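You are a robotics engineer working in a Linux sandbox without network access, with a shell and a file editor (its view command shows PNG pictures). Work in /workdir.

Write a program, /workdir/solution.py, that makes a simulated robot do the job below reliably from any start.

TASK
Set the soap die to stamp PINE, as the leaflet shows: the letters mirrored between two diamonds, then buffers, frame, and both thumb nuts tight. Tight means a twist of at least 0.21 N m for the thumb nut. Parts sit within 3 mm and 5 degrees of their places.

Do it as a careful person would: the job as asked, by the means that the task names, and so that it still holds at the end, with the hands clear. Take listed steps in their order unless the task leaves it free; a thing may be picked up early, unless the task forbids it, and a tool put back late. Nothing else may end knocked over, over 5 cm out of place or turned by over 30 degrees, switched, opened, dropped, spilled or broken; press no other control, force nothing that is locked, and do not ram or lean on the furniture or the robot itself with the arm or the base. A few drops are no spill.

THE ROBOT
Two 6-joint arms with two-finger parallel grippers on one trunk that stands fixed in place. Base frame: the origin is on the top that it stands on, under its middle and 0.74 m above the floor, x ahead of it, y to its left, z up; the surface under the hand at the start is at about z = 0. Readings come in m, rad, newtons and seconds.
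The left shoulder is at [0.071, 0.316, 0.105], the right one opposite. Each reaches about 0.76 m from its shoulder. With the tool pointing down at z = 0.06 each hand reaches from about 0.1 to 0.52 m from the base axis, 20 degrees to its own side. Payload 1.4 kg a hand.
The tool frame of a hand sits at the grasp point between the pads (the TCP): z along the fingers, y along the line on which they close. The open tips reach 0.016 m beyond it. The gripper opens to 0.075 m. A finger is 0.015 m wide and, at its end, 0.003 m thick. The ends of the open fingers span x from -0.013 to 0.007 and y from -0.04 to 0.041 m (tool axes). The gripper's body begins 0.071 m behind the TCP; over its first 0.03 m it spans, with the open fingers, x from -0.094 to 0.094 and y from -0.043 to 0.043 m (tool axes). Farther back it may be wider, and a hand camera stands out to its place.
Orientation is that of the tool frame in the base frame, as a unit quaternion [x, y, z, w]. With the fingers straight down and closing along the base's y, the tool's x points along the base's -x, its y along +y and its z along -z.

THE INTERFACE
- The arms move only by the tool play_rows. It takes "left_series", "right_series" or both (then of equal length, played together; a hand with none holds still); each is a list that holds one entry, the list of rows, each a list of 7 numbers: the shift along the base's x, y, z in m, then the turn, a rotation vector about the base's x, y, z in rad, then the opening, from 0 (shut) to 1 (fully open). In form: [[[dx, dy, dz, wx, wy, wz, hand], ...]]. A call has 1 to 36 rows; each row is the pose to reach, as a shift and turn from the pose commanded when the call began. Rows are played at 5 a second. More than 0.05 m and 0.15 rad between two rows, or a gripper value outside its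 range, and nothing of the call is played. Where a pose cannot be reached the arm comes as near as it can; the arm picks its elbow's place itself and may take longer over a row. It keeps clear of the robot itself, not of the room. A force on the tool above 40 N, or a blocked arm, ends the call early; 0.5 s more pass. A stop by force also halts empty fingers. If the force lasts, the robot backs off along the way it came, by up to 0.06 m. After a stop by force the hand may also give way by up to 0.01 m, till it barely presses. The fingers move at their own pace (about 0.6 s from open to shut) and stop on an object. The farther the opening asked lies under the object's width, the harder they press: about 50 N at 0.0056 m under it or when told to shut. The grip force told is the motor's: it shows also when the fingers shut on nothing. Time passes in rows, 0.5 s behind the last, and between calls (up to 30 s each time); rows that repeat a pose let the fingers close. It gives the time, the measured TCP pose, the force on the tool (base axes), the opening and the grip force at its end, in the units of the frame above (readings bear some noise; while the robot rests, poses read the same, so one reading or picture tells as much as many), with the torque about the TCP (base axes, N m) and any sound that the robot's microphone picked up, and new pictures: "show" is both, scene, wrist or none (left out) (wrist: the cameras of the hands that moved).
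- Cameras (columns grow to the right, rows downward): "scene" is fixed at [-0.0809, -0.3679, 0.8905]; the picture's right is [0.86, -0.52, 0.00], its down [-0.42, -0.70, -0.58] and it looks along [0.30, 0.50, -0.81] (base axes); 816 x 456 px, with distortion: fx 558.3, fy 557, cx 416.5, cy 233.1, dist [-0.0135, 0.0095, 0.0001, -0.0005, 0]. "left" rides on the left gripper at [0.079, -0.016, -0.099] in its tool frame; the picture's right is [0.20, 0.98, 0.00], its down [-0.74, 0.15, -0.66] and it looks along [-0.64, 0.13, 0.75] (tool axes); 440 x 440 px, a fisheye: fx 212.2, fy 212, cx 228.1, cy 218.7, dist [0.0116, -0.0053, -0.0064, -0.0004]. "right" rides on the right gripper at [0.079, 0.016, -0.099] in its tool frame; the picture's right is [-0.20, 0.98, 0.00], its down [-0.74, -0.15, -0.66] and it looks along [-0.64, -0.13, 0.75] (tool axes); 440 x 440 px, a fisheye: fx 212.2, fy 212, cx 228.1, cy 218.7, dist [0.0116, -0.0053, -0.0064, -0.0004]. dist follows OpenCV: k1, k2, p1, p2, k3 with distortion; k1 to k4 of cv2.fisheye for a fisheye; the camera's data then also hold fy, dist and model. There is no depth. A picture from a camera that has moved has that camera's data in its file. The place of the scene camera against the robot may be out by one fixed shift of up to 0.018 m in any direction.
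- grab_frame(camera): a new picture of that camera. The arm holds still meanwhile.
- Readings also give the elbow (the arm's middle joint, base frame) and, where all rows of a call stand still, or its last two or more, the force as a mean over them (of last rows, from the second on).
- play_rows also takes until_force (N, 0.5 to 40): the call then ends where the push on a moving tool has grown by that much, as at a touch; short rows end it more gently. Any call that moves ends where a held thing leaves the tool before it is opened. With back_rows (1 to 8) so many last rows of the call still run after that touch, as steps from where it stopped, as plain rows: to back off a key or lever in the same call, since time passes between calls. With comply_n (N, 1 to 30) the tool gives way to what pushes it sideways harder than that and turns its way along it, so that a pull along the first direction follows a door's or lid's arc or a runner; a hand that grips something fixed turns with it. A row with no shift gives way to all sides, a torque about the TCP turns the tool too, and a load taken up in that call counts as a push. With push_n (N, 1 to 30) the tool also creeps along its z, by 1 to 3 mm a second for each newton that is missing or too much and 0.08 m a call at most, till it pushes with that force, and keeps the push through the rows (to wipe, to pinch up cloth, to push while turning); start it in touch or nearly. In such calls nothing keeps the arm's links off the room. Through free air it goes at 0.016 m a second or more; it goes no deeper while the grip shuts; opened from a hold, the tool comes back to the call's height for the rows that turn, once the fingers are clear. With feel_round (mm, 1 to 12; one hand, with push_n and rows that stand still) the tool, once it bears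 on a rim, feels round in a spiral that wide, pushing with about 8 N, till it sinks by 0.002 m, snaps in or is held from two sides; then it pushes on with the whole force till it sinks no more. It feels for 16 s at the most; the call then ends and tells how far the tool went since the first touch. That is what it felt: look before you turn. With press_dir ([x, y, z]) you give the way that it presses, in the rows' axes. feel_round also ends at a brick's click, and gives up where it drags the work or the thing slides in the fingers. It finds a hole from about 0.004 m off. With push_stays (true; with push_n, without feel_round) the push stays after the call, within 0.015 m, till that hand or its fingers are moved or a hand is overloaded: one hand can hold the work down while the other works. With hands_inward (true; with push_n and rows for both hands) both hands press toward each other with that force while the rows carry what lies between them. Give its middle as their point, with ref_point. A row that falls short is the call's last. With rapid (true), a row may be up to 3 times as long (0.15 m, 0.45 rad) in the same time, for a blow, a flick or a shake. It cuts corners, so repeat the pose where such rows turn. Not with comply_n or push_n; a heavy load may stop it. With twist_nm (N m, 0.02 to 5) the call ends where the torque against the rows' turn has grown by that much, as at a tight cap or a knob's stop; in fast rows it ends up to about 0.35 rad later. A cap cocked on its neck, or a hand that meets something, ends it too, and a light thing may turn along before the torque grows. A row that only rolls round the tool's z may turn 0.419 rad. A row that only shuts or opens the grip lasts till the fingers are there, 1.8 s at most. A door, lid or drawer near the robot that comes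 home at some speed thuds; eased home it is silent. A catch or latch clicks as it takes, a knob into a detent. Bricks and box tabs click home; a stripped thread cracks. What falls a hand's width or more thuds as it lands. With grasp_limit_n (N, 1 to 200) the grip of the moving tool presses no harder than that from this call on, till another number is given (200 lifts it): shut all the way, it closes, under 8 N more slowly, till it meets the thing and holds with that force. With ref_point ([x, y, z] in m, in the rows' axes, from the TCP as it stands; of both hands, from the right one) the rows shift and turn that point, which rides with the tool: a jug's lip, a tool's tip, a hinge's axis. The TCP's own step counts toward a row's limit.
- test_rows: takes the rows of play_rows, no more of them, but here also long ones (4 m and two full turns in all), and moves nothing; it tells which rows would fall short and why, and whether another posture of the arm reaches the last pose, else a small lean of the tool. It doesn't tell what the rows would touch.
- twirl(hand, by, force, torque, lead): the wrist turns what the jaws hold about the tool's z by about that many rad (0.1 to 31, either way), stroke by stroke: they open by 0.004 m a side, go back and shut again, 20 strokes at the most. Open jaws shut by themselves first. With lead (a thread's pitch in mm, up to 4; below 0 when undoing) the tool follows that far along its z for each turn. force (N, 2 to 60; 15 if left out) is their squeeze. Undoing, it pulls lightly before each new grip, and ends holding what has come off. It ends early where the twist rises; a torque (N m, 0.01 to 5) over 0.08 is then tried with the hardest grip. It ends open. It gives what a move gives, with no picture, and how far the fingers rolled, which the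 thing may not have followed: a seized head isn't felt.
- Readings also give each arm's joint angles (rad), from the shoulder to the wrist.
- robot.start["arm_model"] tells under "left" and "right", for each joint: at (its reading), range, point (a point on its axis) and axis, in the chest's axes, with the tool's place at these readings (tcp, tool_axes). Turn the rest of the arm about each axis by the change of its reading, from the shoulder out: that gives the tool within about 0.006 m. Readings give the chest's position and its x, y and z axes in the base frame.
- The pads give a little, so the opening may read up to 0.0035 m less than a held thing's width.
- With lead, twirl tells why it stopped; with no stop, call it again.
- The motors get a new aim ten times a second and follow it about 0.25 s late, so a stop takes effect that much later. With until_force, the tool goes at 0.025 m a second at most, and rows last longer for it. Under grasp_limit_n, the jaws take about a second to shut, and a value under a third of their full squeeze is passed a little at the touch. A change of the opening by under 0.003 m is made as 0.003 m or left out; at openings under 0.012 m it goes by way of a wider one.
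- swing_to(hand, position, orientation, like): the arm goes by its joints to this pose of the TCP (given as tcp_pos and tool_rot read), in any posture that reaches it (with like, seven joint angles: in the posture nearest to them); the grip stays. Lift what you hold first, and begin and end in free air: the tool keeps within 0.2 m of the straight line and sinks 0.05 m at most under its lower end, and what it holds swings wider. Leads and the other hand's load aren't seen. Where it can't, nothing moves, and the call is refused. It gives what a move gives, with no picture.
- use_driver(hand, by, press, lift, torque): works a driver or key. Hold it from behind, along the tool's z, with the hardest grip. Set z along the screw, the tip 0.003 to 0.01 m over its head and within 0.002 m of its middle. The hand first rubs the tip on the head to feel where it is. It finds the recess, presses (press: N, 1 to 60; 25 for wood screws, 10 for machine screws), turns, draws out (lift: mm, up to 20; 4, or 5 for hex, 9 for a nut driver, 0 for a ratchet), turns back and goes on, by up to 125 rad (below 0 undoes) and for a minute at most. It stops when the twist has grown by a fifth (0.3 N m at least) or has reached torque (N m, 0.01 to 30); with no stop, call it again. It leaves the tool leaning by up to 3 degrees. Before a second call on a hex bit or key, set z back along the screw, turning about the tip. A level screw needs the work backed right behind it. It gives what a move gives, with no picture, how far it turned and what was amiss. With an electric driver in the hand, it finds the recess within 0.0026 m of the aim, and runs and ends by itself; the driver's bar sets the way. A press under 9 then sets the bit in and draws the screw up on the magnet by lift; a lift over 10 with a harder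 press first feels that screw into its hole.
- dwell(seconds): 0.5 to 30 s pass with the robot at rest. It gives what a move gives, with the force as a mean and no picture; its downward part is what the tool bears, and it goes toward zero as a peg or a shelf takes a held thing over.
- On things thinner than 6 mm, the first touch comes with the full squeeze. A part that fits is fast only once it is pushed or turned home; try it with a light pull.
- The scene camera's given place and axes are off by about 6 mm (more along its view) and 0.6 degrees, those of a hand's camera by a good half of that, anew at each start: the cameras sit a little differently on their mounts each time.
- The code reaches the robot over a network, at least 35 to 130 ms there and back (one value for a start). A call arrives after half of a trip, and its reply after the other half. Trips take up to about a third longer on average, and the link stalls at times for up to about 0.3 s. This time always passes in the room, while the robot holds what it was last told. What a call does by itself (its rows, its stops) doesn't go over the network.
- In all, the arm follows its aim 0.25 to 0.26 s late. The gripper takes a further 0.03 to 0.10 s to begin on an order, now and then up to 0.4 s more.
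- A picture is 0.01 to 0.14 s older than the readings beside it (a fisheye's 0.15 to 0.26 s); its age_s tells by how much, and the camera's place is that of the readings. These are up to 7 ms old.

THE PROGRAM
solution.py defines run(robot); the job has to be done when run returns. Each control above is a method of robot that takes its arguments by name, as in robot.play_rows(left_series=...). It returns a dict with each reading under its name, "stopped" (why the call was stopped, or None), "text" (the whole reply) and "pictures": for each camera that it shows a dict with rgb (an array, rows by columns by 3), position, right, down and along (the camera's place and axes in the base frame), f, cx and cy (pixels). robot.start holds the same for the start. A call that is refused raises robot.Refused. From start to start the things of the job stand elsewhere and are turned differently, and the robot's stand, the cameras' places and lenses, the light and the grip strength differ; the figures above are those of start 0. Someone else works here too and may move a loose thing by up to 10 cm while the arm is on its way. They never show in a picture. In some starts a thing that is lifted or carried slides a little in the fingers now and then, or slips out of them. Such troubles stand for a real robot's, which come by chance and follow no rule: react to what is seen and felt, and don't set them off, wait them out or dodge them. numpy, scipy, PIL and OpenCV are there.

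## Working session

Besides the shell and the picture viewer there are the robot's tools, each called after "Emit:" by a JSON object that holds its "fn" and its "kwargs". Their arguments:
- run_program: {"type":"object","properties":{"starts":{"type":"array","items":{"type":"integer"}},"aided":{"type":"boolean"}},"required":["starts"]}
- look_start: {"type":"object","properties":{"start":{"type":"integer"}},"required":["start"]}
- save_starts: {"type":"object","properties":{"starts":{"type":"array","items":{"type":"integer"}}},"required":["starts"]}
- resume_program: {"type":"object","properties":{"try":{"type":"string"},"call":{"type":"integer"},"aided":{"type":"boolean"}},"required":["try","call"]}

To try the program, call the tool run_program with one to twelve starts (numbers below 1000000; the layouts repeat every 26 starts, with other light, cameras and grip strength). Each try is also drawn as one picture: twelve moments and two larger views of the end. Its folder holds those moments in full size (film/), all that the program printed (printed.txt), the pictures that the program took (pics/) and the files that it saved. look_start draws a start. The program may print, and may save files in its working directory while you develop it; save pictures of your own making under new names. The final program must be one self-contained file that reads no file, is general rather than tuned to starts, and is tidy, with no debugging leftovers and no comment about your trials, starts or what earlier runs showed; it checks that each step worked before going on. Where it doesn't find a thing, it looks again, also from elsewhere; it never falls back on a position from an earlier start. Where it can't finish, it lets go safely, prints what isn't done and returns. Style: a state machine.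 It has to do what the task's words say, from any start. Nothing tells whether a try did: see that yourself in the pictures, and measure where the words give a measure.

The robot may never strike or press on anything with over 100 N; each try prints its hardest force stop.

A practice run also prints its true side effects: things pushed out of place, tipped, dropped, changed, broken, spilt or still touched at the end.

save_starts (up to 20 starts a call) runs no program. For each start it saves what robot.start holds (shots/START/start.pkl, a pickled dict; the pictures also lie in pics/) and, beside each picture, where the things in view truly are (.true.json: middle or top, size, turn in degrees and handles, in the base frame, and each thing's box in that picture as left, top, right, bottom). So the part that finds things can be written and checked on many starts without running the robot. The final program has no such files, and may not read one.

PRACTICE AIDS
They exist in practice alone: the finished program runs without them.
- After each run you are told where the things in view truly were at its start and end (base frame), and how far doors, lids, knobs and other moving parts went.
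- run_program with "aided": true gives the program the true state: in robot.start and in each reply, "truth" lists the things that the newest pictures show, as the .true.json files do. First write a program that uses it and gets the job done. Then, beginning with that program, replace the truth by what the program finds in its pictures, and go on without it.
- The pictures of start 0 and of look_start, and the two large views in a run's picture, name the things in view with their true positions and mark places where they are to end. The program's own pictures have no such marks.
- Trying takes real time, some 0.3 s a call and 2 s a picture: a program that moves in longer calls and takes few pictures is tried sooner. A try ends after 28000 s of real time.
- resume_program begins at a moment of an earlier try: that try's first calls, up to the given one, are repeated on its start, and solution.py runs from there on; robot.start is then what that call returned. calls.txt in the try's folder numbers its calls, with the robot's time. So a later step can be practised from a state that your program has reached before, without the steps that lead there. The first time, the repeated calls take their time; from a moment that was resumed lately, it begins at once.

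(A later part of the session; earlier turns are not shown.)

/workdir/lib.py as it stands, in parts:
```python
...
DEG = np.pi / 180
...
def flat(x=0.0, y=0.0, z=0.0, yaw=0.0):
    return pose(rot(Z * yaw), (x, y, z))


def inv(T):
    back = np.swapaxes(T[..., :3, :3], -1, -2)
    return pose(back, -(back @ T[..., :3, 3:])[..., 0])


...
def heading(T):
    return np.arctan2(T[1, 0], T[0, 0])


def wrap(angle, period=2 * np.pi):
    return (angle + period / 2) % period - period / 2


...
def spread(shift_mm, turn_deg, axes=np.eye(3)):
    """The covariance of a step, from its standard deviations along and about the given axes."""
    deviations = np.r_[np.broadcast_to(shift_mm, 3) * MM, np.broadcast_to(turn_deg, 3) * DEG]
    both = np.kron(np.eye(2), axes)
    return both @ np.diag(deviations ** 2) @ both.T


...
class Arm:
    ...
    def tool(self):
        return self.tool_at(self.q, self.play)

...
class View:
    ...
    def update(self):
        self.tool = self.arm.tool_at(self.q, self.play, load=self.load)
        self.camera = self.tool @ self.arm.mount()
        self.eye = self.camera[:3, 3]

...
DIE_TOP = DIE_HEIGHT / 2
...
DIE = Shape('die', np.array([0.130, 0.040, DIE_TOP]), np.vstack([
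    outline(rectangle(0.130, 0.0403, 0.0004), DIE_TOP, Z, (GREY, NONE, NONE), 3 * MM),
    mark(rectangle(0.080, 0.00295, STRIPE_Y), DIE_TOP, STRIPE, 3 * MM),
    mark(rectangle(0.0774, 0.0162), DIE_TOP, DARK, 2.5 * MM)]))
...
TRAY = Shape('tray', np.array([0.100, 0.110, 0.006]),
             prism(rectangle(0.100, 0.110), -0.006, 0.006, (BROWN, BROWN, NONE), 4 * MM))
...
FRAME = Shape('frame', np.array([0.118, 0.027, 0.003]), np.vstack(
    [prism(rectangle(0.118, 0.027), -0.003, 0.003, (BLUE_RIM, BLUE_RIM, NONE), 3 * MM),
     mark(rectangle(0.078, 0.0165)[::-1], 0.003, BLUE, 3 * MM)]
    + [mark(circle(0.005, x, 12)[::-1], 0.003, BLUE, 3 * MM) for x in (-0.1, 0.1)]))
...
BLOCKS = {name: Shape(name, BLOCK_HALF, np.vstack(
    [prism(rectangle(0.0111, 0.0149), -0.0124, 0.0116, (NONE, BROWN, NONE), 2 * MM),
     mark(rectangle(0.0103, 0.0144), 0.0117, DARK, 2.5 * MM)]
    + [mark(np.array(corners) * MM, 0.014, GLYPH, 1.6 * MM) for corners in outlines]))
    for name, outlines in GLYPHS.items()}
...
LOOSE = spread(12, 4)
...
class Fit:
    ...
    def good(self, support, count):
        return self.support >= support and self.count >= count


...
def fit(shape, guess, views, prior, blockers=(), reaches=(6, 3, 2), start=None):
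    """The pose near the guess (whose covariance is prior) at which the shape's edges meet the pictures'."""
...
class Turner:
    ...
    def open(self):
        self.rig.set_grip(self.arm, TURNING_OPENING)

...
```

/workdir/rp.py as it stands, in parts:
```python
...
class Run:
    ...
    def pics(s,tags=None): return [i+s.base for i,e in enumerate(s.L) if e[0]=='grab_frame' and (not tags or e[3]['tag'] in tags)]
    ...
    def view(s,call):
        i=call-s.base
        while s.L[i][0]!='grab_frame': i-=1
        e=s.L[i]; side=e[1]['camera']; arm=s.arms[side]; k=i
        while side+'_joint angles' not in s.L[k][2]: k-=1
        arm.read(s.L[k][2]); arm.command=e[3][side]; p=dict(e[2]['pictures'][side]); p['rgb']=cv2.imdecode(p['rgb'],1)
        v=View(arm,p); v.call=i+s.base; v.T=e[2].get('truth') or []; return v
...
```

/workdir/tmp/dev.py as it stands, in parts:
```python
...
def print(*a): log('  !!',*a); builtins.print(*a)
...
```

```bash
cd /workdir && head -50 runs/023_start23/log.txt | cut -c1-200; echo; head -60 runs/023_start13/log.txt | cut -c1-200
```

```text
63 104s P in pock tie_arms 
68 121s P in pock take_stock die[327,-245,10] fra[341,-556,17] P[255,-17,19] I[317,-8,19] dia[380,2,19] dia[247,39,19] E[309,48,19] H[371,58,19] N[239,95,19] L[300,104,19] T[362,114,19] buf[196,-418,1
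71 130s P in pock plan right final cost 1.7 lean -0 x 0 [255,-17,19]->[328,-284,26] j6 -35 85
78 144s P in pock reach -1.0 -0.1 0.2 -0.2 -0.0 0.1 0.77/106 moved 0.1 1.2 -0.1 0.0 0.0 -0.2
81 148s P in pock grasp held 0.5 0.0 0.1 0.0 -0.1 0.0 0.70/106 open 0.0293 F 59.0
     held 82 0.6 0.4 0.1 0.1 -0.1 0.0 0.73/97 | slid 0.6 0.4 0.1 0.1 -0.0 0.0 0.74/97 px 0.6  tz 0 tilt 1
     held 84 0.4 0.3 0.2 -0.0 -0.4 -0.0 0.75/96 | slid 0.3 0.3 0.4 -0.0 -0.5 -0.0 0.75/97 px 0.5  tz 1 tilt 2
     held 86 0.5 0.3 0.2 0.2 0.1 -0.1 0.78/96 | slid 0.3 0.2 0.6 0.3 0.1 -0.0 0.79/97 px 0.5  tz 0 tilt 2
     held 88 0.6 0.3 0.1 0.2 0.2 -0.1 0.78/96 | slid 0.5 0.3 0.2 0.2 0.3 -0.1 0.78/97 px 0.4  tz 1 tilt 1
     held 90 0.5 0.3 0.2 0.2 -0.1 -0.0 0.77/96 | slid 0.2 0.2 0.7 0.2 -0.1 -0.0 0.78/97 px 0.5  tz 1 tilt 1
90 162s P in pock aim miss -2.7 -0.4 10.9 -0.2 0.6 -0.2
   dab 2.6 0.1 0.1 -0.2 0.9 -0.0 rim 8 Fz -0.6
     held 96 5.1 1.4 -7.2 0.1 -0.8 -0.1 0.59/88 | slid 2.7 0.8 -2.3 -0.2 1.2 -0.0 0.77/76 px 1.1  tz -7 tilt 2
96 172s P in pock feel_height -7.4 drift -2.4 0.0 0.0 -0.0 0.0 -0.0
   dab 2.4 2.6 7.1 0.5 -0.2 0.4 rim 8 Fz 4.2
   dab 2.4 1.4 6.9 1.1 -0.3 -0.1 rim 8 Fz 4.3
     held 107 5.2 1.3 -7.0 0.1 -0.9 0.0 0.51/88 | slid 3.6 0.9 -3.6 -0.1 1.9 -0.0 0.72/75 px 0.9  tz -6 tilt 2
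   dab 2.1 2.7 6.9 1.2 -0.5 0.3 rim 8 Fz 2.7
   dab 1.7 1.8 6.9 1.4 -0.7 0.1 rim 8 Fz 1.9
     held 118 5.4 1.3 -7.0 0.0 -0.4 0.1 0.51/88 | slid 3.6 0.9 -3.4 -0.1 1.8 -0.0 0.74/75 px 1.0  tz -7 tilt 2
   dab 1.5 2.6 6.9 1.9 -1.1 0.0 rim 8 Fz 2.1
   dab 1.6 2.6 6.7 2.3 -1.0 0.1 rim 8 Fz 1.9
     held 129 5.3 1.3 -7.0 0.0 -0.7 0.1 0.56/88 | slid 3.9 0.9 -3.8 -0.1 2.1 -0.0 0.76/76 px 1.0  tz -6 tilt 2
   dab 1.5 0.9 7.0 2.1 -1.2 -0.1 rim 8 Fz 2.0
   dab 1.1 0.9 6.8 2.2 -1.5 -0.1 rim 8 Fz 2.3
     held 140 5.5 1.4 -6.8 -0.0 -0.6 0.1 0.59/88 | slid 3.7 0.9 -3.6 -0.1 1.9 -0.0 0.75/76 px 1.0  tz -6 tilt 3
   dab 1.1 1.4 7.0 2.4 -1.8 -0.0 rim 8 Fz 2.3
   dab 1.4 1.2 7.0 2.7 -1.7 -0.0 rim 8 Fz 3.2
     held 151 5.3 1.3 -7.0 0.0 -0.6 0.1 0.50/88 | slid 4.2 0.9 -4.0 -0.0 2.9 -0.1 0.72/76 px 1.1  tz -7 tilt 3
   dab 0.9 0.7 7.2 2.9 -2.0 0.0 rim 8 Fz 2.8
   dab 0.5 1.0 7.0 3.0 -1.9 0.0 rim 8 Fz 0.9
     held 162 5.3 1.3 -6.9 0.1 -0.6 0.1 0.54/88 | slid 3.8 0.9 -3.7 -0.1 2.2 -0.1 0.75/76 px 1.0  tz -7 tilt 4
  !! P in pocket 5: the part does not go in
162 284s P in pock insert FAILED 0.70/106 off -0.8 0.7 0.2 0.0 -0.1 0.4
164 287s P in pock recover 
     held 165 0.1 -0.1 -0.0 0.2 0.4 -0.2 0.49/89 | slid -2.8 -0.6 4.5 -0.2 1.4 -0.2 0.69/94 px 0.9  tz -6 tilt 3
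     held 167 -0.2 0.0 -0.1 0.1 -0.5 -0.2 0.51/88 | slid -2.8 -0.5 3.7 -0.0 -0.8 -0.1 0.72/93 px 0.8  tz -6 tilt 1
  !! P in pocket 5: the spot on the table is not free
169 298s P in pock lay_down FAILED 0.70/106 off -0.8 0.7 0.2 0.0 -0.1 0.4
171 300s P in pock recover 
     held 172 -0.1 -0.0 -0.1 0.0 -0.4 -0.0 0.55/88 | slid -2.5 -0.5 3.6 -0.1 -0.5 -0.0 0.72/93 px 0.8  tz -6 tilt 1
     held 174 -0.1 0.1 -0.0 0.1 -0.4 -0.0 0.55/88 | slid -2.8 -0.5 4.1 -0.1 -0.3 -0.0 0.74/93 px 0.9  tz -6 tilt 1
  !! P in pocket 5: the spot on the table is not free
176 308s P in pock lay_down FAILED 0.70/106 off -0.8 0.7 0.2 0.0 -0.1 0.4
178 310s P in pock recover 
     held 179 -0.0 -0.0 -0.0 -0.0 -0.1 -0.0 0.55/88 | slid -2.8 -0.6 4.4 -0.1 0.2 0.0 0.74/93 px 0.9  tz -6 tilt 1
     held 181 0.1 -0.2 -0.0 -0.0 0.5 0.0 0.49/88 | slid -3.3 -0.8 5.3 -0.3 0.5 0.0 0.81/94 px 1.1  tz -6 tilt 1
  !! P in pocket 5: the spot on the table is not free
183 320s P in pock lay_down FAILED 0.70/106 off -0.8 0.7 0.2 0.0 -0.1 0.4
185 322s P in pock recover 

63 101s P in pock tie_arms 
68 115s P in pock take_stock die[302,255,10] fra[489,21,17] I[201,475,19] P[139,472,19] dia[263,477,19] dia[136,529,19] E[199,531,19] H[261,534,19] N[134,585,19] L[197,588,19] T[260,591,19] thu[131,60
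70 115s P in pock plan left final cost 0.8 lean -0 x 0 [139,472,19]->[303,216,26] j6 21 -62
75 126s P in pock reach -0.2 -0.5 -0.8 -0.3 0.2 0.1 0.76/106 moved -0.1 0.7 -0.1 -0.1 0.0 0.0
78 131s P in pock grasp held -0.3 0.0 -1.0 0.0 -0.3 0.0 0.76/106 open 0.0293 F 56.2
     held 79 -0.1 0.2 -1.1 0.1 0.0 -0.0 0.67/87 | slid 0.6 -0.0 -2.2 0.1 -0.1 -0.1 0.69/87 px 0.3  tz 0 tilt 0
     held 81 -0.3 0.1 -1.0 0.2 -0.5 -0.0 0.74/87 | slid -0.2 0.1 -1.1 0.1 -0.7 -0.0 0.74/87 px 0.2  tz -0 tilt 1
     held 83 -0.4 0.1 -1.1 0.1 -0.8 0.0 0.62/87 | slid 2.0 -0.1 -3.2 -0.2 2.1 0.0 0.63/85 px 0.2  tz 0 tilt 2
     held 85 -0.2 0.1 -1.1 0.0 -0.3 -0.0 0.55/87 | slid 1.9 -0.1 -3.0 -0.2 2.1 -0.0 0.66/85 px 0.9  tz -0 tilt 1
     held 87 -0.2 0.1 -1.1 -0.0 -0.2 0.1 0.60/87 | slid 2.2 -0.1 -3.7 -0.3 1.8 -0.0 0.67/86 px 0.2  tz 0 tilt 1
87 144s P in pock aim miss -1.7 -2.1 11.9 0.1 0.3 -0.5
   dab 2.2 -0.0 0.6 0.0 0.7 -0.2 rim 8 Fz -0.1
     held 93 4.2 -1.1 -7.9 0.1 -1.3 -0.0 0.53/83 | slid 2.7 -0.6 -4.1 0.3 1.9 -0.0 0.70/70 px 1.3  tz -7 tilt 2
93 153s P in pock feel_height -6.9 drift -2.7 -0.1 0.0 0.0 0.0 -0.1
   dab 0.8 1.9 6.8 0.6 0.3 0.1 rim 8 Fz 4.0
   dab 0.3 1.6 6.6 0.6 0.4 0.2 rim 8 Fz 2.4
     held 104 4.4 -1.1 -7.7 0.1 -1.0 -0.0 0.53/84 | slid 3.8 -0.8 -5.5 0.1 2.2 0.0 0.70/69 px 1.2  tz -6 tilt 2
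   dab -0.3 2.3 6.5 0.9 0.3 0.3 rim 8 Fz 3.9
   dab -0.2 2.0 6.6 1.1 0.4 0.3 rim 8 Fz 3.3
     held 115 4.3 -1.1 -7.9 0.0 -1.1 -0.1 0.57/84 | slid 3.8 -0.8 -5.4 0.1 2.6 0.0 0.72/69 px 1.3  tz -7 tilt 2
   dab 0.0 2.7 6.6 1.5 0.2 0.1 rim 8 Fz 4.4
   dab -0.1 2.3 6.8 1.9 0.2 0.2 rim 8 Fz 3.7
     held 126 5.2 -1.1 -7.6 0.1 0.4 0.0 0.52/85 | slid 4.1 -0.8 -5.7 -0.0 2.9 0.1 0.68/69 px 1.3  tz -7 tilt 3
   dab -0.0 3.1 6.0 2.7 0.4 0.2 rim 8 Fz 3.3
   dab -0.1 2.9 6.6 3.0 0.3 0.3 rim 8 Fz 3.1
     held 137 4.7 -1.0 -7.7 -0.0 -0.3 0.0 0.54/84 | slid 3.7 -0.8 -5.4 0.1 2.0 0.0 0.62/86 px 0.5  tz -6 tilt 2
   dab 0.1 2.3 6.4 3.0 -0.0 0.1 rim 8 Fz 3.3
   dab 0.1 1.9 6.6 3.6 -0.1 -0.0 rim 8 Fz 1.7
     held 148 5.2 -1.0 -7.6 0.1 0.2 0.1 0.55/85 | slid 4.1 -0.8 -5.7 0.1 2.8 0.0 0.70/68 px 1.3  tz -7 tilt 3
   dab 0.4 2.5 6.5 4.0 0.0 0.1 rim 8 Fz 3.5
   dab 0.1 2.3 6.0 4.0 0.0 0.1 rim 8 Fz 2.4
     held 159 5.1 -1.1 -7.6 -0.0 0.3 0.1 0.56/85 | slid 4.2 -0.8 -5.9 0.0 2.6 0.1 0.72/68 px 1.2  tz -7 tilt 3
  !! P in pocket 5: the part does not go in
159 263s P in pock insert FAILED 0.76/106 off 0.0 -0.1 -0.0 0.0 -0.1 -0.3
161 265s P in pock recover 
     held 162 -0.6 -0.0 -0.2 -0.0 -1.0 -0.1 0.49/84 | slid -3.2 0.5 3.9 0.2 0.2 -0.1 0.69/86 px 1.1  tz -6 tilt 3
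     held 164 -1.1 0.0 -0.3 0.0 -2.1 -0.1 0.49/84 | slid -4.2 0.8 4.7 0.1 -1.4 -0.0 0.74/86 px 1.2  tz -6 tilt 0
  !! P in pocket 5: the spot on the table is not free
166 273s P in pock lay_down FAILED 0.76/106 off 0.0 -0.1 -0.0 0.0 -0.1 -0.3
168 276s P in pock recover 
     held 169 -0.0 -0.0 0.0 0.0 0.0 0.0 0.50/84 | slid -3.0 0.7 4.7 0.1 0.4 0.1 0.75/86 px 1.1  tz -7 tilt 1
     held 171 -3.4 0.7 6.4 0.0 -2.5 0.1 0.39/85 | slid -3.4 0.7 6.4 0.0 -2.5 0.1 0.77/87 px 2.4 ADOPTED tz -1 tilt 2
175 289s P in pock lay_down taken 0.00 [([155, -103, 14], -76.0, 0)]
177 289s P in pock plan left final cost 0.8 lean -0 x 0 [141,-100,14]->[303,216,26] j6 3 -62
183 296s P in pock reach -0.5 0.5 -0.3 -0.1 0.1 0.1 0.83/136 moved 0.4 -2.3 -0.2 0.1 -0.4 0.5
186 301s P in pock grasp held 0.6 0.0 -0.4 0.0 0.1 0.0 0.83/136 open 0.0293 F 56.1
     held 187 0.6 0.0 -0.3 -0.1 0.0 0.0 0.78/88 | slid 0.4 0.1 -0.0 -0.1 0.1 0.1 0.78/88 px 0.1  tz 0 tilt 0
     held 189 0.6 -0.0 -0.3 -0.1 -0.2 0.1 0.72/87 | slid 0.4 0.0 -0.1 -0.1 -0.3 0.1 0.72/87 px 0.1  tz 0 tilt 1
     held 191 1.2 0.0 -0.3 -0.1 1.4 0.0 0.64/88 | slid 1.8 -0.0 -0.8 -0.3 2.7 0.1 0.66/88 px 0.7  tz -0 tilt 1
191 307s P in pock aim miss -2.4 -0.4 11.3 1.5 0.9 0.3
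   dab 5.2 -0.8 8.2 -0.1 0.1 0.0 rim 8 Fz 5.1
     held 197 0.3 0.1 0.2 -0.2 1.0 -0.1 0.66/88 | slid 0.7 0.0 -0.5 -0.2 0.2 -0.0 0.67/88 px 0.6  tz -0 tilt 2
197 316s P in pock feel_height 0.7 drift -0.6 -0.6 0.0 -0.0 0.0 0.0
   dab 0.8 -0.3 0.2 -0.1 0.3 -0.0 rim 8 Fz -0.7
   dab 0.6 -1.2 -0.6 -0.1 -0.2 -0.2 rim 8 Fz 2.9
205 328s P in pock check 0.76/106 off 0.2 -0.0 -0.1 0.2 -0.5 -0.3 [([320, 211, 26], -90.0, 0)]
207 328s I in pock plan left final cost 2.3 lean -0 x 0 [201,475,19]->[303,242,26] j6 36 94
214 343s I in pock reach 0.2 1.0 0.6 0.2 -0.1 -0.1 0.83/92 moved -0.5 1.0 0.0 0.0 -0.0 0.1
217 347s I in pock grasp held 1.9 0.0 0.5 0.0 0.3 0.0 0.83/92 open 0.0293 F 55.5
     held 218 2.1 0.1 0.4 -0.1 0.9 -0.0 0.80/77 | slid 2.6 0.1 -0.1 -0.1 1.2 -0.0 0.81/77 px 0.3  tz 0 tilt 0
```

```bash
cd /workdir && cat tmp/tr.py tmp/dabs.py; grep -h feel_height runs/023_start*/log.txt | awk '{print $3,$4,$5,$6,$7,$8,$9,$10,$11,$12}' | column -c 200
```

```text
import sys
from rp import *
r=Run(sys.argv[1]); a,b=int(sys.argv[2]),int(sys.argv[3]); side=sys.argv[4]; key=sys.argv[5]
arm=r.arms[side]; ref=None
for c in range(a,b+1):
    e=r.L[c-r.base]; rep=e[2]
    if side+'_joint angles' in rep: arm.read(rep)
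    nxt=r.L[c+1-r.base][3] if c+1-r.base<len(r.L) else e[3]
    arm.command=nxt[side]
    T=arm.tool; ref=T if ref is None else ref
    ts=[t for t in rep.get('truth') or [] if key in t['name']]
    t=min(ts,key=lambda t:np.linalg.norm(np.array(t['centre'])-T[:3,3])) if ts else None
    print(c,e[3]['tag'][:7],e[0][:5],'tool',(T[:3,3]*1e3).round(1),'cmd-act',S(step_to(arm.chain(arm.q)[0],arm.chain(arm.command)[0]))[:16],'op',rep.get(side+'_opening'),'F',rep.get(side+'_ft_force'),(np.array(t['centre'])*1e3).round().astype(int) if t else '',t and t['tilt'],t and t['yaw'])
import sys,re,glob
for d in sorted(glob.glob('/workdir/runs/'+sys.argv[1]+'_start*'),key=lambda s:int(s.split('start')[1])):
    out=[];cur=[]
    for l in open(d+'/log.txt'):
        m=re.match(r'\s+dab (\S+) (\S+) (\S+) .*rim (\d+)',l)
        if m: cur.append('%s,%s,%s'%m.groups()[:3])
        elif cur and (' check' in l or 'FAILED' in l):
            name=l.split()[2]
            if len(sys.argv)<3 or re.search(sys.argv[2],l): out.append(name[:3]+('!' if 'FAILED' in l else '')+':'+' '.join(cur[:6])+(' +%d'%(len(cur)-6) if len(cur)>6 else ''))
            cur=[]
            if len(out)>=int(sys.argv[3] if len(sys.argv)>3 else 7): break
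    print(d.split('start')[1],' | '.join(out))bash: column: command not found
```

```bash
cd /workdir && ./py tmp/tr.py 023_start23 89 96 right "letter p"; ./py tmp/tr.py 023_start19 88 95 left "letter p"
```

```text
89 aim play_ tool [ 326.  -284.7   51.6] cmd-act 1.3 -0.1 2.7 -0. op 0.0293 F [-0.2, -0.5, -1.8] [ 317 -289   38] 1 -90.0
90 aim grab_ tool [ 326.  -284.7   51.6] cmd-act 1.3 -0.1 2.7 -0. op None F None [ 317 -289   38] 1 -90.0
91 feel_he play_ tool [ 331.7 -285.8   51.7] cmd-act 1.6 1.2 2.7 0.1  op 0.0293 F [1.3, 0.1, -2.0] [ 323 -289   38] 1 -90.0
92 feel_he play_ tool [ 332.7 -284.9   53.2] cmd-act 0.5 0.6 1.1 0.3  op 0.0293 F [1.0, -0.2, -1.2] [ 325 -289   40] 1 -90.0
93 feel_he play_ tool [ 332.3 -285.8   53.7] cmd-act 1.0 1.2 0.7 0.2  op 0.0293 F [1.9, 0.8, -1.0] [ 323 -289   40] 1 -90.0
94 feel_he play_ tool [ 329.8 -284.4   40.5] cmd-act 3.5 -0.1 1.3 0.1 op 0.0293 F [-0.4, -0.2, -0.6] [ 321 -289   27] 2 -90.0
95 feel_he play_ tool [ 328.9 -285.1   44. ] cmd-act 1.0 0.6 1.4 0.1  op 0.0293 F [-0.7, 1.5, -0.9] [ 320 -289   30] 2 -90.0
96 feel_he grab_ tool [ 328.9 -285.1   44. ] cmd-act 1.0 0.6 1.4 0.1  op None F None [ 320 -289   30] 2 -90.0
88 aim play_ tool [313.8 221.6  51.4] cmd-act 2.3 -0.1 2.9 0.2 op 0.0295 F [-0.5, 0.1, -1.6] [316 213  38] 1 -90.0
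89 aim grab_ tool [313.8 221.6  51.4] cmd-act 2.3 -0.1 2.9 0.2 op None F None [316 213  38] 1 -90.0
90 feel_he play_ tool [321.1 220.8  51.8] cmd-act 0.8 0.4 2.5 0.0  op 0.0295 F [1.5, -1.5, -1.0] [323 210  38] 1 -90.0
91 feel_he play_ tool [321.1 220.4  51.9] cmd-act 0.8 0.7 2.4 -0.1 op 0.0295 F [2.0, -2.0, -0.6] [323 210  38] 1 -90.0
92 feel_he play_ tool [320.6 220.4  52.1] cmd-act 1.3 0.7 2.2 -0.0 op 0.0295 F [0.6, -0.9, -1.1] [323 210  38] 1 -90.0
93 feel_he play_ tool [318.8 221.   40.3] cmd-act 3.1 0.1 1.5 -0.2 op 0.0295 F [1.8, -2.0, 0.4] [321 211  27] 1 -90.0
94 feel_he play_ tool [318.4 221.3  42.8] cmd-act 0.5 -0.3 2.5 -0. op 0.0295 F [-1.5, -0.1, -1.7] [321 211  29] 2 -90.0
95 feel_he grab_ tool [318.4 221.3  42.8] cmd-act 0.5 -0.3 2.5 -0. op None F None [321 211  29] 2 -90.0
```

```bash
cd /workdir && grep -n "frame" runs/023_start13/log.txt | cut -c1-200 | head -60; echo; grep -n "frame" runs/023_start5/log.txt | cut -c1-200 | head -60
```

```text
156:440 656s frame plan left final cost 2.7 lean -15 x -2 [489,21,17]->[302,255,35] j6 -24 -79
157:  !! frame: the part is not where it was
158:442 659s frame reach FAILED 0.24/327 off 11.9 0.3 0.1 -0.2 -0.1 1.5
159:442 659s frame recover 
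160:444 662s frame search ['[479,27,3]']
161:446 662s frame plan left final cost 5.5 lean -7 x -22 [479,27,3]->[302,255,35] j6 -25 -79
162:  !! frame: the part is not where it was
163:448 666s frame reach FAILED 0.22/336 off 8.3 1.5 -0.0 0.1 0.0 0.6
164:448 666s frame recover 
165:452 672s frame search ['[487,20,17]']
166:454 672s frame plan left final cost 5.7 lean -15 x -2 [487,20,17]->[302,255,35] j6 -24 -79
167:  !! frame: the part is not where it was
168:456 676s frame reach FAILED 0.20/312 off 7.6 6.1 -0.0 -0.0 0.0 1.8
169:456 676s frame recover 
170:460 682s frame search ['[488,19,17]']
171:462 682s frame plan left final cost 7.2 lean -15 x -2 [488,19,17]->[302,255,35] j6 -23 -79
172:  !! frame: the part is not where it was
173:464 686s frame reach FAILED 0.04/290 off -2.7 0.2 -0.0 0.0 0.0 -3.9
174:464 686s frame recover 
175:468 693s frame search ['[488,19,17]']
176:470 693s frame plan left final cost 8.7 lean -15 x -2 [488,19,17]->[302,255,35] j6 -23 -79
177:  !! frame: the part is not where it was
178:472 697s frame reach FAILED 0.04/277 off -4.1 -2.2 -0.0 0.0 0.0 -3.5
179:472 697s frame recover 
180:476 703s frame search ['[488,20,17]']
181:478 703s frame plan left final cost 10.2 lean -15 x -2 [488,20,17]->[302,255,35] j6 -23 -79
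182:  !! frame: the part is not where it was
183:480 707s frame reach FAILED 0.18/328 off 8.7 1.5 -0.2 0.2 0.2 1.7
184:480 707s frame recover 
185:484 713s frame search ['[488,19,17]']
186:486 713s frame plan left final cost 11.7 lean -15 x -2 [488,19,17]->[302,255,35] j6 -24 -79
187:  !! frame: the part is not where it was
188:488 717s frame reach FAILED 0.15/328 off 6.5 2.3 -0.1 0.1 0.1 1.5
189:488 717s frame recover 
190:490 720s frame search ['[464,40,0]']
191:492 720s frame plan left final cost 16.1 lean -0 x -40 [464,40,0]->[302,255,35] j6 -26 -78
192:  !! frame: the part is not where it was
193:494 723s frame reach FAILED 0.31/338 off 12.0 -1.8 0.8 -3.0 1.9 1.1
194:494 723s frame recover 
195:496 723s frame plan left final cost 14.7 lean -15 x -2 [489,18,17]->[302,255,35] j6 -23 -79
196:  !! frame: the fingers do not get round the part
197:503 734s frame reach FAILED 0.55/334 off 3.5 -1.7 0.9 0.4 0.1 0.1
198:504 736s frame recover 
199:508 742s frame search ['[487,19,17]']
200:510 742s frame plan left final cost 15.6 lean -15 x -22 [487,19,17]->[302,255,35] j6 -24 -84
201:516 752s frame reach 0.2 0.0 0.3 -0.1 -0.1 -0.0 0.72/338 moved 0.6 1.2 1.3 0.3 -0.6 0.1
202:519 756s frame grasp held 1.3 0.0 0.6 0.0 0.5 0.0 0.68/338 open 0.0533 F 56.3
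206:524 763s frame aim miss -1.1 -1.0 22.5 0.1 0.6 -0.0
209:530 772s frame feel_height -10.5 drift -2.6 -0.1 0.0 -0.0 0.0 -0.1
212:538 785s frame check 0.90/251 off 0.3 -0.9 0.6 -0.1 0.0 0.3 [([320, 249, 35], -90.0, 0)]

122:355 563s frame plan left final cost 2.6 lean -15 x -2 [446,-43,17]->[306,261,35] j6 -40 -77
123:  !! frame: the part is not where it was
124:359 569s frame reach FAILED 0.21/314 off 1.2 -3.1 0.2 -0.6 -0.2 0.1
125:360 571s frame recover 
126:363 582s frame search ['[447,-43,17]']
127:366 588s frame plan left final cost 5.0 lean -15 x -22 [447,-43,17]->[306,261,35] j6 -42 -82
128:  !! frame: the part is not where it was
129:368 595s frame reach FAILED 0.09/285 off -5.9 -5.4 -0.1 -0.0 0.0 -1.8
130:368 595s frame recover 
131:371 606s frame search ['[446,-43,17]']
132:374 612s frame plan left final cost 5.6 lean -15 x -2 [446,-43,17]->[306,261,35] j6 -40 -77
133:  !! frame: the part is not where it was
134:376 619s frame reach FAILED 0.09/274 off -3.8 -0.4 -0.0 -0.0 0.0 -1.6
135:376 619s frame recover 
136:379 630s frame search ['[447,-43,17]']
137:381 630s frame plan right RELAY cost 6.2 lean -0 x 20 [447,-43,17]->[180,-120,3] j6 -56 -41
138:388 643s frame reach 0.7 -0.3 -0.9 0.0 0.1 -0.0 0.85/325 moved -2.1 -1.6 0.9 -0.2 -0.6 -0.1
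139:391 647s frame grasp held 0.2 0.0 -1.1 0.0 0.0 0.0 0.84/291 open 0.0534 F 59.1
142:398 659s frame lay_down taken 0.00 [([178, -125, 3], -77.0, 0)]
143:400 659s frame plan right RELAY cost 5.6 lean -0 x 0 [178,-121,3]->[180,-120,3] j6 -37 -38
144:405 666s frame reach -0.4 -0.4 -0.7 -0.2 0.5 0.0 0.89/336 moved -0.7 -0.3 -0.3 -0.4 -0.6 -0.0
145:408 671s frame grasp held 0.1 0.0 -0.6 0.0 -0.2 0.0 0.85/316 open 0.0534 F 59.5
148:415 682s frame lay_down taken 0.00 [([179, -127, 3], -77.0, 0)]
149:417 682s frame plan right RELAY cost 5.6 lean -0 x 0 [179,-122,3]->[180,-120,3] j6 -38 -38
150:423 690s frame reach -0.4 -0.2 -0.5 -0.1 0.3 0.0 0.88/336 moved 0.0 -1.1 -0.3 -0.4 -0.6 0.0
151:426 695s frame grasp held -0.7 0.0 -0.4 0.0 -0.1 0.0 0.85/316 open 0.0534 F 58.9
154:433 706s frame lay_down taken 0.00 [([179, -125, 3], -77.0, 0)]
155:435 706s frame plan right RELAY cost 5.6 lean -0 x 0 [179,-120,3]->[180,-120,3] j6 -38 -38
156:440 713s frame reach -0.0 -1.0 -0.3 -0.4 0.3 0.1 0.88/336 moved -0.7 -1.3 -0.3 -0.4 -0.5 -0.0
157:443 717s frame grasp held -1.0 0.0 -0.7 0.0 -0.4 0.0 0.85/315 open 0.0534 F 58.4
160:450 728s frame lay_down taken 0.00 [([179, -126, 3], -77.0, 0)]
161:452 728s frame plan right RELAY cost 5.6 lean -0 x 0 [180,-122,3]->[180,-120,3] j6 -38 -38
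162:458 737s frame reach -0.2 0.1 -0.0 0.0 0.1 0.1 0.88/336 moved -1.8 -0.3 -0.3 -0.4 -0.6 -0.0
163:461 741s frame grasp held 0.3 0.0 -0.1 0.0 -0.1 0.0 0.85/317 open 0.0534 F 59.0
166:468 752s frame lay_down taken 0.00 [([179, -125, 3], -77.0, 0)]
167:470 752s frame plan right RELAY cost 5.6 lean -0 x 0 [179,-120,3]->[180,-120,3] j6 -38 -38
168:476 760s frame reach 0.4 -0.2 0.1 0.0 0.1 -0.2 0.88/336 moved -0.8 -1.0 -0.2 -0.4 -0.6 -0.1
169:479 765s frame grasp held -0.3 0.0 0.1 0.0 -0.0 0.0 0.85/316 open 0.0534 F 58.7
172:486 775s frame lay_down taken 0.00 [([180, -125, 3], -77.0, 0)]
173:488 775s frame plan right RELAY cost 5.6 lean -0 x 0 [180,-120,3]->[180,-120,3] j6 -38 -38
174:495 785s frame reach 0.1 -0.4 0.0 -0.1 0.1 -0.0 0.88/336 moved -1.1 -1.0 -0.5 -0.4 -0.6 0.1
175:498 790s frame grasp held -0.0 0.0 -0.1 0.0 -0.3 0.0 0.86/316 open 0.0534 F 58.6
178:505 801s frame lay_down taken 0.00 [([178, -126, 3], -77.0, 0)]
179:507 801s frame plan right RELAY cost 5.6 lean -0 x 0 [178,-121,3]->[180,-120,3] j6 -38 -38
180:512 808s frame reach -0.6 0.3 -0.4 -0.4 0.4 0.2 0.88/336 moved -1.1 -0.2 -0.4 -0.4 -0.5 -0.1
181:515 812s frame grasp held 0.1 0.0 -0.5 0.0 -0.4 0.0 0.85/316 open 0.0534 F 58.7
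184:522 823s frame lay_down taken 0.00 [([179, -125, 3], -77.0, 0)]
185:524 823s frame plan right RELAY cost 5.6 lean -0 x 0 [179,-120,3]->[180,-120,3] j6 -38 -38
186:529 830s frame reach -0.3 -0.8 -0.5 -0.5 0.3 -0.0 0.88/336 moved -1.1 -0.4 -0.5 -0.4 -0.5 -0.1
187:532 834s frame grasp held -0.8 0.0 -0.7 0.0 -0.6 0.0 0.85/314 open 0.0534 F 59.0
190:539 845s frame lay_down taken 0.00 [([179, -125, 3], -77.0, 0)]
191:541 845s frame plan right RELAY cost 5.6 lean -0 x 0 [179,-120,3]->[180,-120,3] j6 -38 -38
192:546 852s frame reach -0.5 -0.7 -0.7 -0.4 0.4 0.1 0.87/336 moved -1.1 -0.3 -0.3 -0.4 -0.6 0.1
193:549 856s frame grasp held -0.5 0.0 -0.7 0.0 -0.4 0.0 0.85/316 open 0.0534 F 58.8
196:556 867s frame lay_down taken 0.00 [([178, -126, 3], -77.0, 0)]
197:558 867s frame plan right RELAY cost 5.6 lean -0 x 0 [179,-122,3]->[180,-120,3] j6 -38 -38
198:565 877s frame reach -0.3 0.4 0.2 0.0 -0.1 0.1 0.88/336 moved -1.2 -0.5 -0.2 -0.3 -0.5 -0.1
199:568 882s frame grasp held 0.2 0.0 0.3 0.0 0.0 0.0 0.85/317 open 0.0534 F 59.3
202:575 892s frame lay_down taken 0.00 [([179, -125, 3], -77.0, 0)]
203:577 892s frame plan right RELAY cost 5.6 lean -0 x 0 [180,-121,3]->[180,-120,3] j6 -38 -38
```

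```bash
cd /workdir && cat tmp/b7.py; ./py tmp/b7.py 023_start13 2>&1 | tail -50
```

```text
import sys
from rp import *
np.set_printoptions(precision=1)
for name in sys.argv[1:]:
    r=Run(name); j=r.j; cal=j.scene.calibration
    for a in j.rig.arms:
        print(name,a.side,'off',a.errors[OFFSET]/DEG,'sag',a.errors[SAG]/DEG,'stand',a.errors[STAND]*[1e3,1/DEG,1/DEG],'mount',S(a.errors[MOUNT]))
        places={b:b.T for _,b,_,_ in cal.sightings[a]}
        m=cal.arm_misses(a,a.errors,places)
        for (v,b,seen,w),mm in zip(cal.sightings[a],m):
            v.update(); print('   ',j.scene.views.index(v),b.shape.name,'d %.2f'%np.linalg.norm(v.eye-b.place),'j6 %4.0f'%(v.q[5]/DEG),S(step_to(b.T,v.camera@seen)),'chi %.1f'%np.sqrt((mm**2).mean()))
023_start13 left off [-0.3  0.7 -0.1  3.6  2.4  0.2] sag [0.  0.  0.2 0.7 0.7 0. ] stand [-3.3  0.1 -1.3] mount -0.2 0.4 -2.9 -0.4 0.0 -0.0
    6 die d 0.32 j6   -1 0.1 -0.6 -0.0 0.2 0.3 0.3 chi 0.7
    2 die d 0.30 j6   -0 0.6 1.5 -0.9 0.1 0.6 0.1 chi 1.0
    4 die d 0.29 j6    0 -0.3 -0.4 -0.2 0.3 0.8 -0.1 chi 0.9
    0 die d 0.21 j6    1 -0.5 0.6 0.3 0.3 1.4 0.1 chi 1.0
    0 frame d 0.38 j6    1 0.9 -1.9 -2.2 0.4 -0.5 -0.1 chi 0.5
    6 frame d 0.48 j6   -1 17.3 -6.0 -12.8 -2.3 -2.0 -1.8 chi 1.2
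    2 tray d 0.33 j6   -0 -0.5 0.3 -1.9 -0.6 -0.4 -0.0 chi 1.2
    8 die d 0.25 j6  -76 -0.4 -0.1 -0.1 0.1 -0.5 -0.1 chi 0.5
    9 die d 0.22 j6  -39 -0.6 0.3 0.5 0.2 0.5 0.1 chi 0.5
    10 die d 0.21 j6   -1 -1.2 -0.1 0.0 0.3 0.6 0.0 chi 1.0
    11 die d 0.20 j6   43 -0.1 -0.0 0.2 0.1 0.2 0.1 chi 0.3
    11 frame d 0.34 j6   43 3.9 -0.6 -3.7 1.4 -0.4 0.6 chi 0.7
    11 tray d 0.39 j6   43 0.7 0.8 -1.2 -0.5 -0.3 0.1 chi 0.9
    12 die d 0.24 j6   79 0.1 -0.2 2.4 -1.6 -1.9 0.3 chi 2.1
    18 frame d 0.36 j6  -32 2.2 -2.2 -4.7 -0.1 -0.7 -0.4 chi 0.8
    19 frame d 0.30 j6   31 11.8 -2.5 -8.5 0.2 -3.3 -1.3 chi 1.9
    20 die d 0.31 j6  -29 -0.0 -0.1 0.3 0.2 0.7 0.0 chi 0.6
    21 die d 0.23 j6   30 -0.3 -0.5 0.2 0.4 0.1 -0.0 chi 0.7
    21 frame d 0.37 j6   30 -1.7 4.3 -2.7 -0.9 -0.9 -0.7 chi 3.7
    21 tray d 0.39 j6   30 -0.1 1.3 -1.3 -0.4 -0.4 -0.1 chi 0.8
    22 die d 0.38 j6  -28 2.7 0.2 -3.0 0.1 -0.2 -0.1 chi 1.0
    22 tray d 0.31 j6  -28 0.5 -0.5 -0.7 0.2 -0.3 -0.2 chi 0.5
    23 tray d 0.23 j6   31 0.2 -0.3 -0.4 0.2 -0.4 -0.0 chi 0.8
023_start13 right off [ 1.4  0.8 -0.1  1.1  0.9 -0.6] sag [ 0.   0.1  0.2  0.2  0.7 -0. ] stand [ 0.4  0.  -1.8] mount -0.3 2.3 0.3 -0.2 0.0 0.3
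    5 frame d 0.50 j6    0 2.7 1.9 -0.3 0.2 0.1 0.5 chi 0.5
    13 frame d 0.31 j6   79 0.8 0.9 -1.6 -0.3 -1.2 -0.7 chi 0.5
    15 frame d 0.32 j6    1 -0.9 -1.3 0.4 -0.2 -0.0 -0.4 chi 0.7
    16 frame d 0.32 j6  -45 0.0 -0.0 -0.1 -0.7 -0.2 -0.7 chi 0.6
    17 frame d 0.32 j6  -83 0.9 0.8 -0.9 1.4 -0.6 0.6 chi 0.8
    24 die d 0.41 j6   31 0.9 -0.3 -0.2 0.0 0.3 0.0 chi 0.5
    25 frame d 0.28 j6  -32 -0.4 0.3 -0.2 0.3 -0.2 0.1 chi 0.4
    26 die d 0.33 j6   32 -0.3 0.1 -0.3 0.1 0.4 0.1 chi 0.4
    26 frame d 0.40 j6   32 3.4 0.4 -3.4 -0.4 -0.8 -0.7 chi 0.7
    27 die d 0.23 j6  -32 -0.3 -1.2 1.2 -0.2 0.9 -0.1 chi 0.8
```

```bash
cd /workdir && cat > tmp/gt1.py <<'EOF'
"""collect in-camera sightings with true poses -> tmp/gt_RUN.pkl"""
import sys,pickle
from rp import *
def tpose(t,z=None):
    c=np.array(t['centre']); return flat(c[0],c[1],c[2] if z is None else z,t['yaw']*DEG)
def collect(name):
    r=Run(name); j=r.j; sc=j.scene; out=[]
    # true die from the seated blocks at the end, or from the table of layouts
    start=int(name.split('start')[1])%26
    die=DIES[start]
    allv=[(0,v) for v in sc.views[:2]]+[(c,None) for c in r.pics()]
    first={}
    for e in r.L:
        for t in e[2].get('truth') or []: first.setdefault(t['name'],t)
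    touched=False
    for c,v in allv:
        tag='start' if v else r.tag(c)
        if v is None: v=r.view(c)
        else: v.update(); v.T=[]
        jj=None
        if c>r.snaps[0] and tag not in('reach','grasp','check','examine','search','reach_nut','aim','carry'): continue
        def add(kind,found,T,sig):
            out.append(dict(run=name,call=c,tag=tag,side=v.arm.side,kind=kind,q=v.q,play=v.play,load=v.load,seen=inv(v.camera)@found.T,info=found.information,T=T,sig=sig,sup=found.support,n=found.count,open=v.opening))
        if np.linalg.norm(v.eye-sc.die.place)<.42:
            f=fit(DIE,sc.die.T,[v],LOOSE,sc.studs,(10,6,3,2,2))
            if f.good(.6,90) : add('die',f,die,(0.01,0.01))
        for shape,key,z in((FRAME,'die frame',.017),(TRAY,'type tray',.006)):
            t=[t for t in v.T if key in t['name']] or [first[k] for k in first if key in k and c<r.snaps[0]]
            if t and abs(t[0]['centre'][2]-z)<.0011 and t[0]['tilt']==0 and np.linalg.norm(v.eye-t[0]['centre'])<.42 and (shape is TRAY or v.opening>.06):
                fs=[(find_frame if shape is FRAME else find_tray)(v)]
                if shape in sc.marks: fs.append(fit(shape,sc.marks[shape].T,[v],LOOSE,(),(10,6,3,2,2)))
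                fs=[f for f in fs if f and f.good(.62,100)]
                if fs:
                    f=max(fs,key=lambda f:f.support); f=fit(shape,f.T,[v],spread(30,8),(),(3,2,2)); T=tpose(t[0],z)
                    k=np.round(wrap(heading(f.T)-heading(T))/(np.pi/2))
                    if k%2==0: add(shape.name,f,T@flat(yaw=k*np.pi/2),(.3,.3))
        if tag in('reach','grasp'):
            for t in v.T:
                if 'type block' in t['name'] and abs(t['centre'][2]-.019)<.0006 and t['tilt']==0 and np.linalg.norm(np.array(t['centre'])[:2]-v.tool[:2,3])<.035:
                    g='diamond' if 'diamond' in t['name'] else t['name'].split()[1].upper()
                    bs=[b for b in sc.loose if b.shape is BLOCKS[g]]
                    if not bs: continue
                    b=min(bs,key=lambda b:np.linalg.norm(b.place-v.tool[:3,3]))
                    f=fit(b.shape,b.T,[v],spread(8,4),(),(8,4,2,2))
                    if f.good(.62,60):
                        T=tpose(t); k=np.round(wrap(heading(f.T)-heading(T))/np.pi); add('block',f,T@flat(yaw=k*np.pi),(.3,.3))
    tips={a.side:(sc.calibration.tips[a][1],) for a in j.rig.arms}
    pickle.dump(out,open(f'tmp/gt_{name}.pkl','wb')); print(name,len(out),{k:sum(o['kind']==k for o in out) for k in('die','frame','tray','block')},flush=True)
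D=lambda x,y,a=-90: flat(x,y,DIE_TOP,a*DEG)
DIES={0:D(.32,.15),2:D(.32,-.25),4:D(.32,.15),5:D(.32,.25),7:D(.32,-.25),8:D(.27,-.3),13:D(.32,.25),14:D(.3677,-.1273,-45),18:D(.32,-.15),19:D(.32,.25),23:D(.32,-.25),1:D(.27,-.3)}
for n in sys.argv[1:]: collect(n)
EOF
(./py tmp/gt1.py 023_start0 023_start2 023_start4 023_start7 023_start8 021_start19 > tmp/o1.txt 2>&1 &
./py tmp/gt1.py 023_start5 023_start13 023_start14 023_start18 021_start23 021_start1 > tmp/o2.txt 2>&1; wait); cat tmp/o1.txt tmp/o2.txt; grep -h "check.*26\]" runs/021_start1/log.txt runs/021_start19/log.txt runs/021_start23/log.txt | cut -c1-150
```

```text
023_start0 133 {'die': 56, 'frame': 21, 'tray': 38, 'block': 18}
023_start2 124 {'die': 48, 'frame': 8, 'tray': 50, 'block': 18}
023_start4 125 {'die': 51, 'frame': 18, 'tray': 38, 'block': 18}
023_start7 96 {'die': 33, 'frame': 4, 'tray': 44, 'block': 15}
023_start8 135 {'die': 51, 'frame': 9, 'tray': 55, 'block': 20}
021_start19 143 {'die': 65, 'frame': 16, 'tray': 41, 'block': 21}
023_start5 130 {'die': 49, 'frame': 22, 'tray': 41, 'block': 18}
023_start13 150 {'die': 59, 'frame': 29, 'tray': 44, 'block': 18}
023_start14 140 {'die': 66, 'frame': 14, 'tray': 42, 'block': 18}
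023_start18 142 {'die': 50, 'frame': 12, 'tray': 59, 'block': 21}
021_start23 172 {'die': 79, 'frame': 22, 'tray': 53, 'block': 18}
021_start1 157 {'die': 101, 'frame': 2, 'tray': 36, 'block': 18}
71 133s P in pock check 0.85/106 off -0.2 -0.2 -0.4 -0.5 -0.0 0.9 [([220, -339, 26], -90.0, 0)]
192 320s I in pock check 0.83/79 off -0.1 0.3 -0.1 -0.1 -0.1 -0.7 [([220, -313, 26], -91.0, 0)]
215 353s N in pock check 0.79/114 off -0.1 0.2 -0.2 -0.2 -0.3 0.4 [([220, -287, 26], -90.0, 0)]
238 384s E in pock check 0.89/111 off -0.2 0.7 -0.1 0.2 -0.0 -0.4 [([220, -261, 26], -90.0, 0)]
262 415s diamond i check 0.83/75 off 0.2 -0.1 -0.1 0.4 -0.5 -0.4 [([220, -235, 26], -91.0, 0)]
292 457s diamond i check 0.70/80 off -0.1 0.1 0.1 -0.2 -0.4 0.6 [([220, -365, 26], -90.0, 0)]
70 128s P in pock check 0.78/106 off -0.0 0.0 -0.2 -0.2 -0.1 0.0 [([320, 211, 26], -90.0, 0)]
97 166s I in pock check 0.75/92 off -0.0 -0.3 -0.2 0.2 0.2 -0.1 [([320, 237, 26], -90.0, 0)]
142 229s N in pock check 0.80/120 off 0.3 -0.8 0.1 -0.1 -0.0 -0.0 [([320, 263, 26], -90.0, 0)]
171 268s E in pock check 0.79/121 off 0.1 -0.2 -0.3 0.1 -0.0 0.4 [([320, 289, 26], -90.0, 0)]
199 302s diamond i check 0.74/80 off 0.7 -0.2 -0.1 0.4 -0.6 0.5 [([320, 315, 26], -90.0, 0)]
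263 400s diamond i check 0.80/70 off 0.1 -0.2 -0.1 -0.0 -0.3 0.4 [([320, 185, 26], -90.0, 0)]
101 178s P in pock check 0.83/106 off -0.4 0.5 -0.6 -0.3 -0.2 0.6 [([320, -289, 26], -90.0, 0)]
158 264s I in pock check 0.73/92 off -0.2 0.2 -0.5 0.3 -0.2 -0.2 [([320, -263, 26], -90.0, 0)]
215 349s N in pock check 0.76/120 off -0.3 -0.1 -0.3 -0.4 -0.3 -0.1 [([320, -237, 26], -90.0, 0)]
259 421s E in pock check 0.85/116 off 0.1 0.8 -0.1 0.3 -0.3 0.0 [([320, -211, 26], -90.0, 0)]
308 492s diamond i check 0.78/68 off 0.1 0.1 -0.1 0.3 -0.1 -0.3 [([320, -185, 26], -91.0, 0)]
335 528s diamond i check 0.70/80 off 0.7 -0.1 -0.0 -0.0 -0.2 -0.0 [([320, -315, 26], -91.0, 0)]
```

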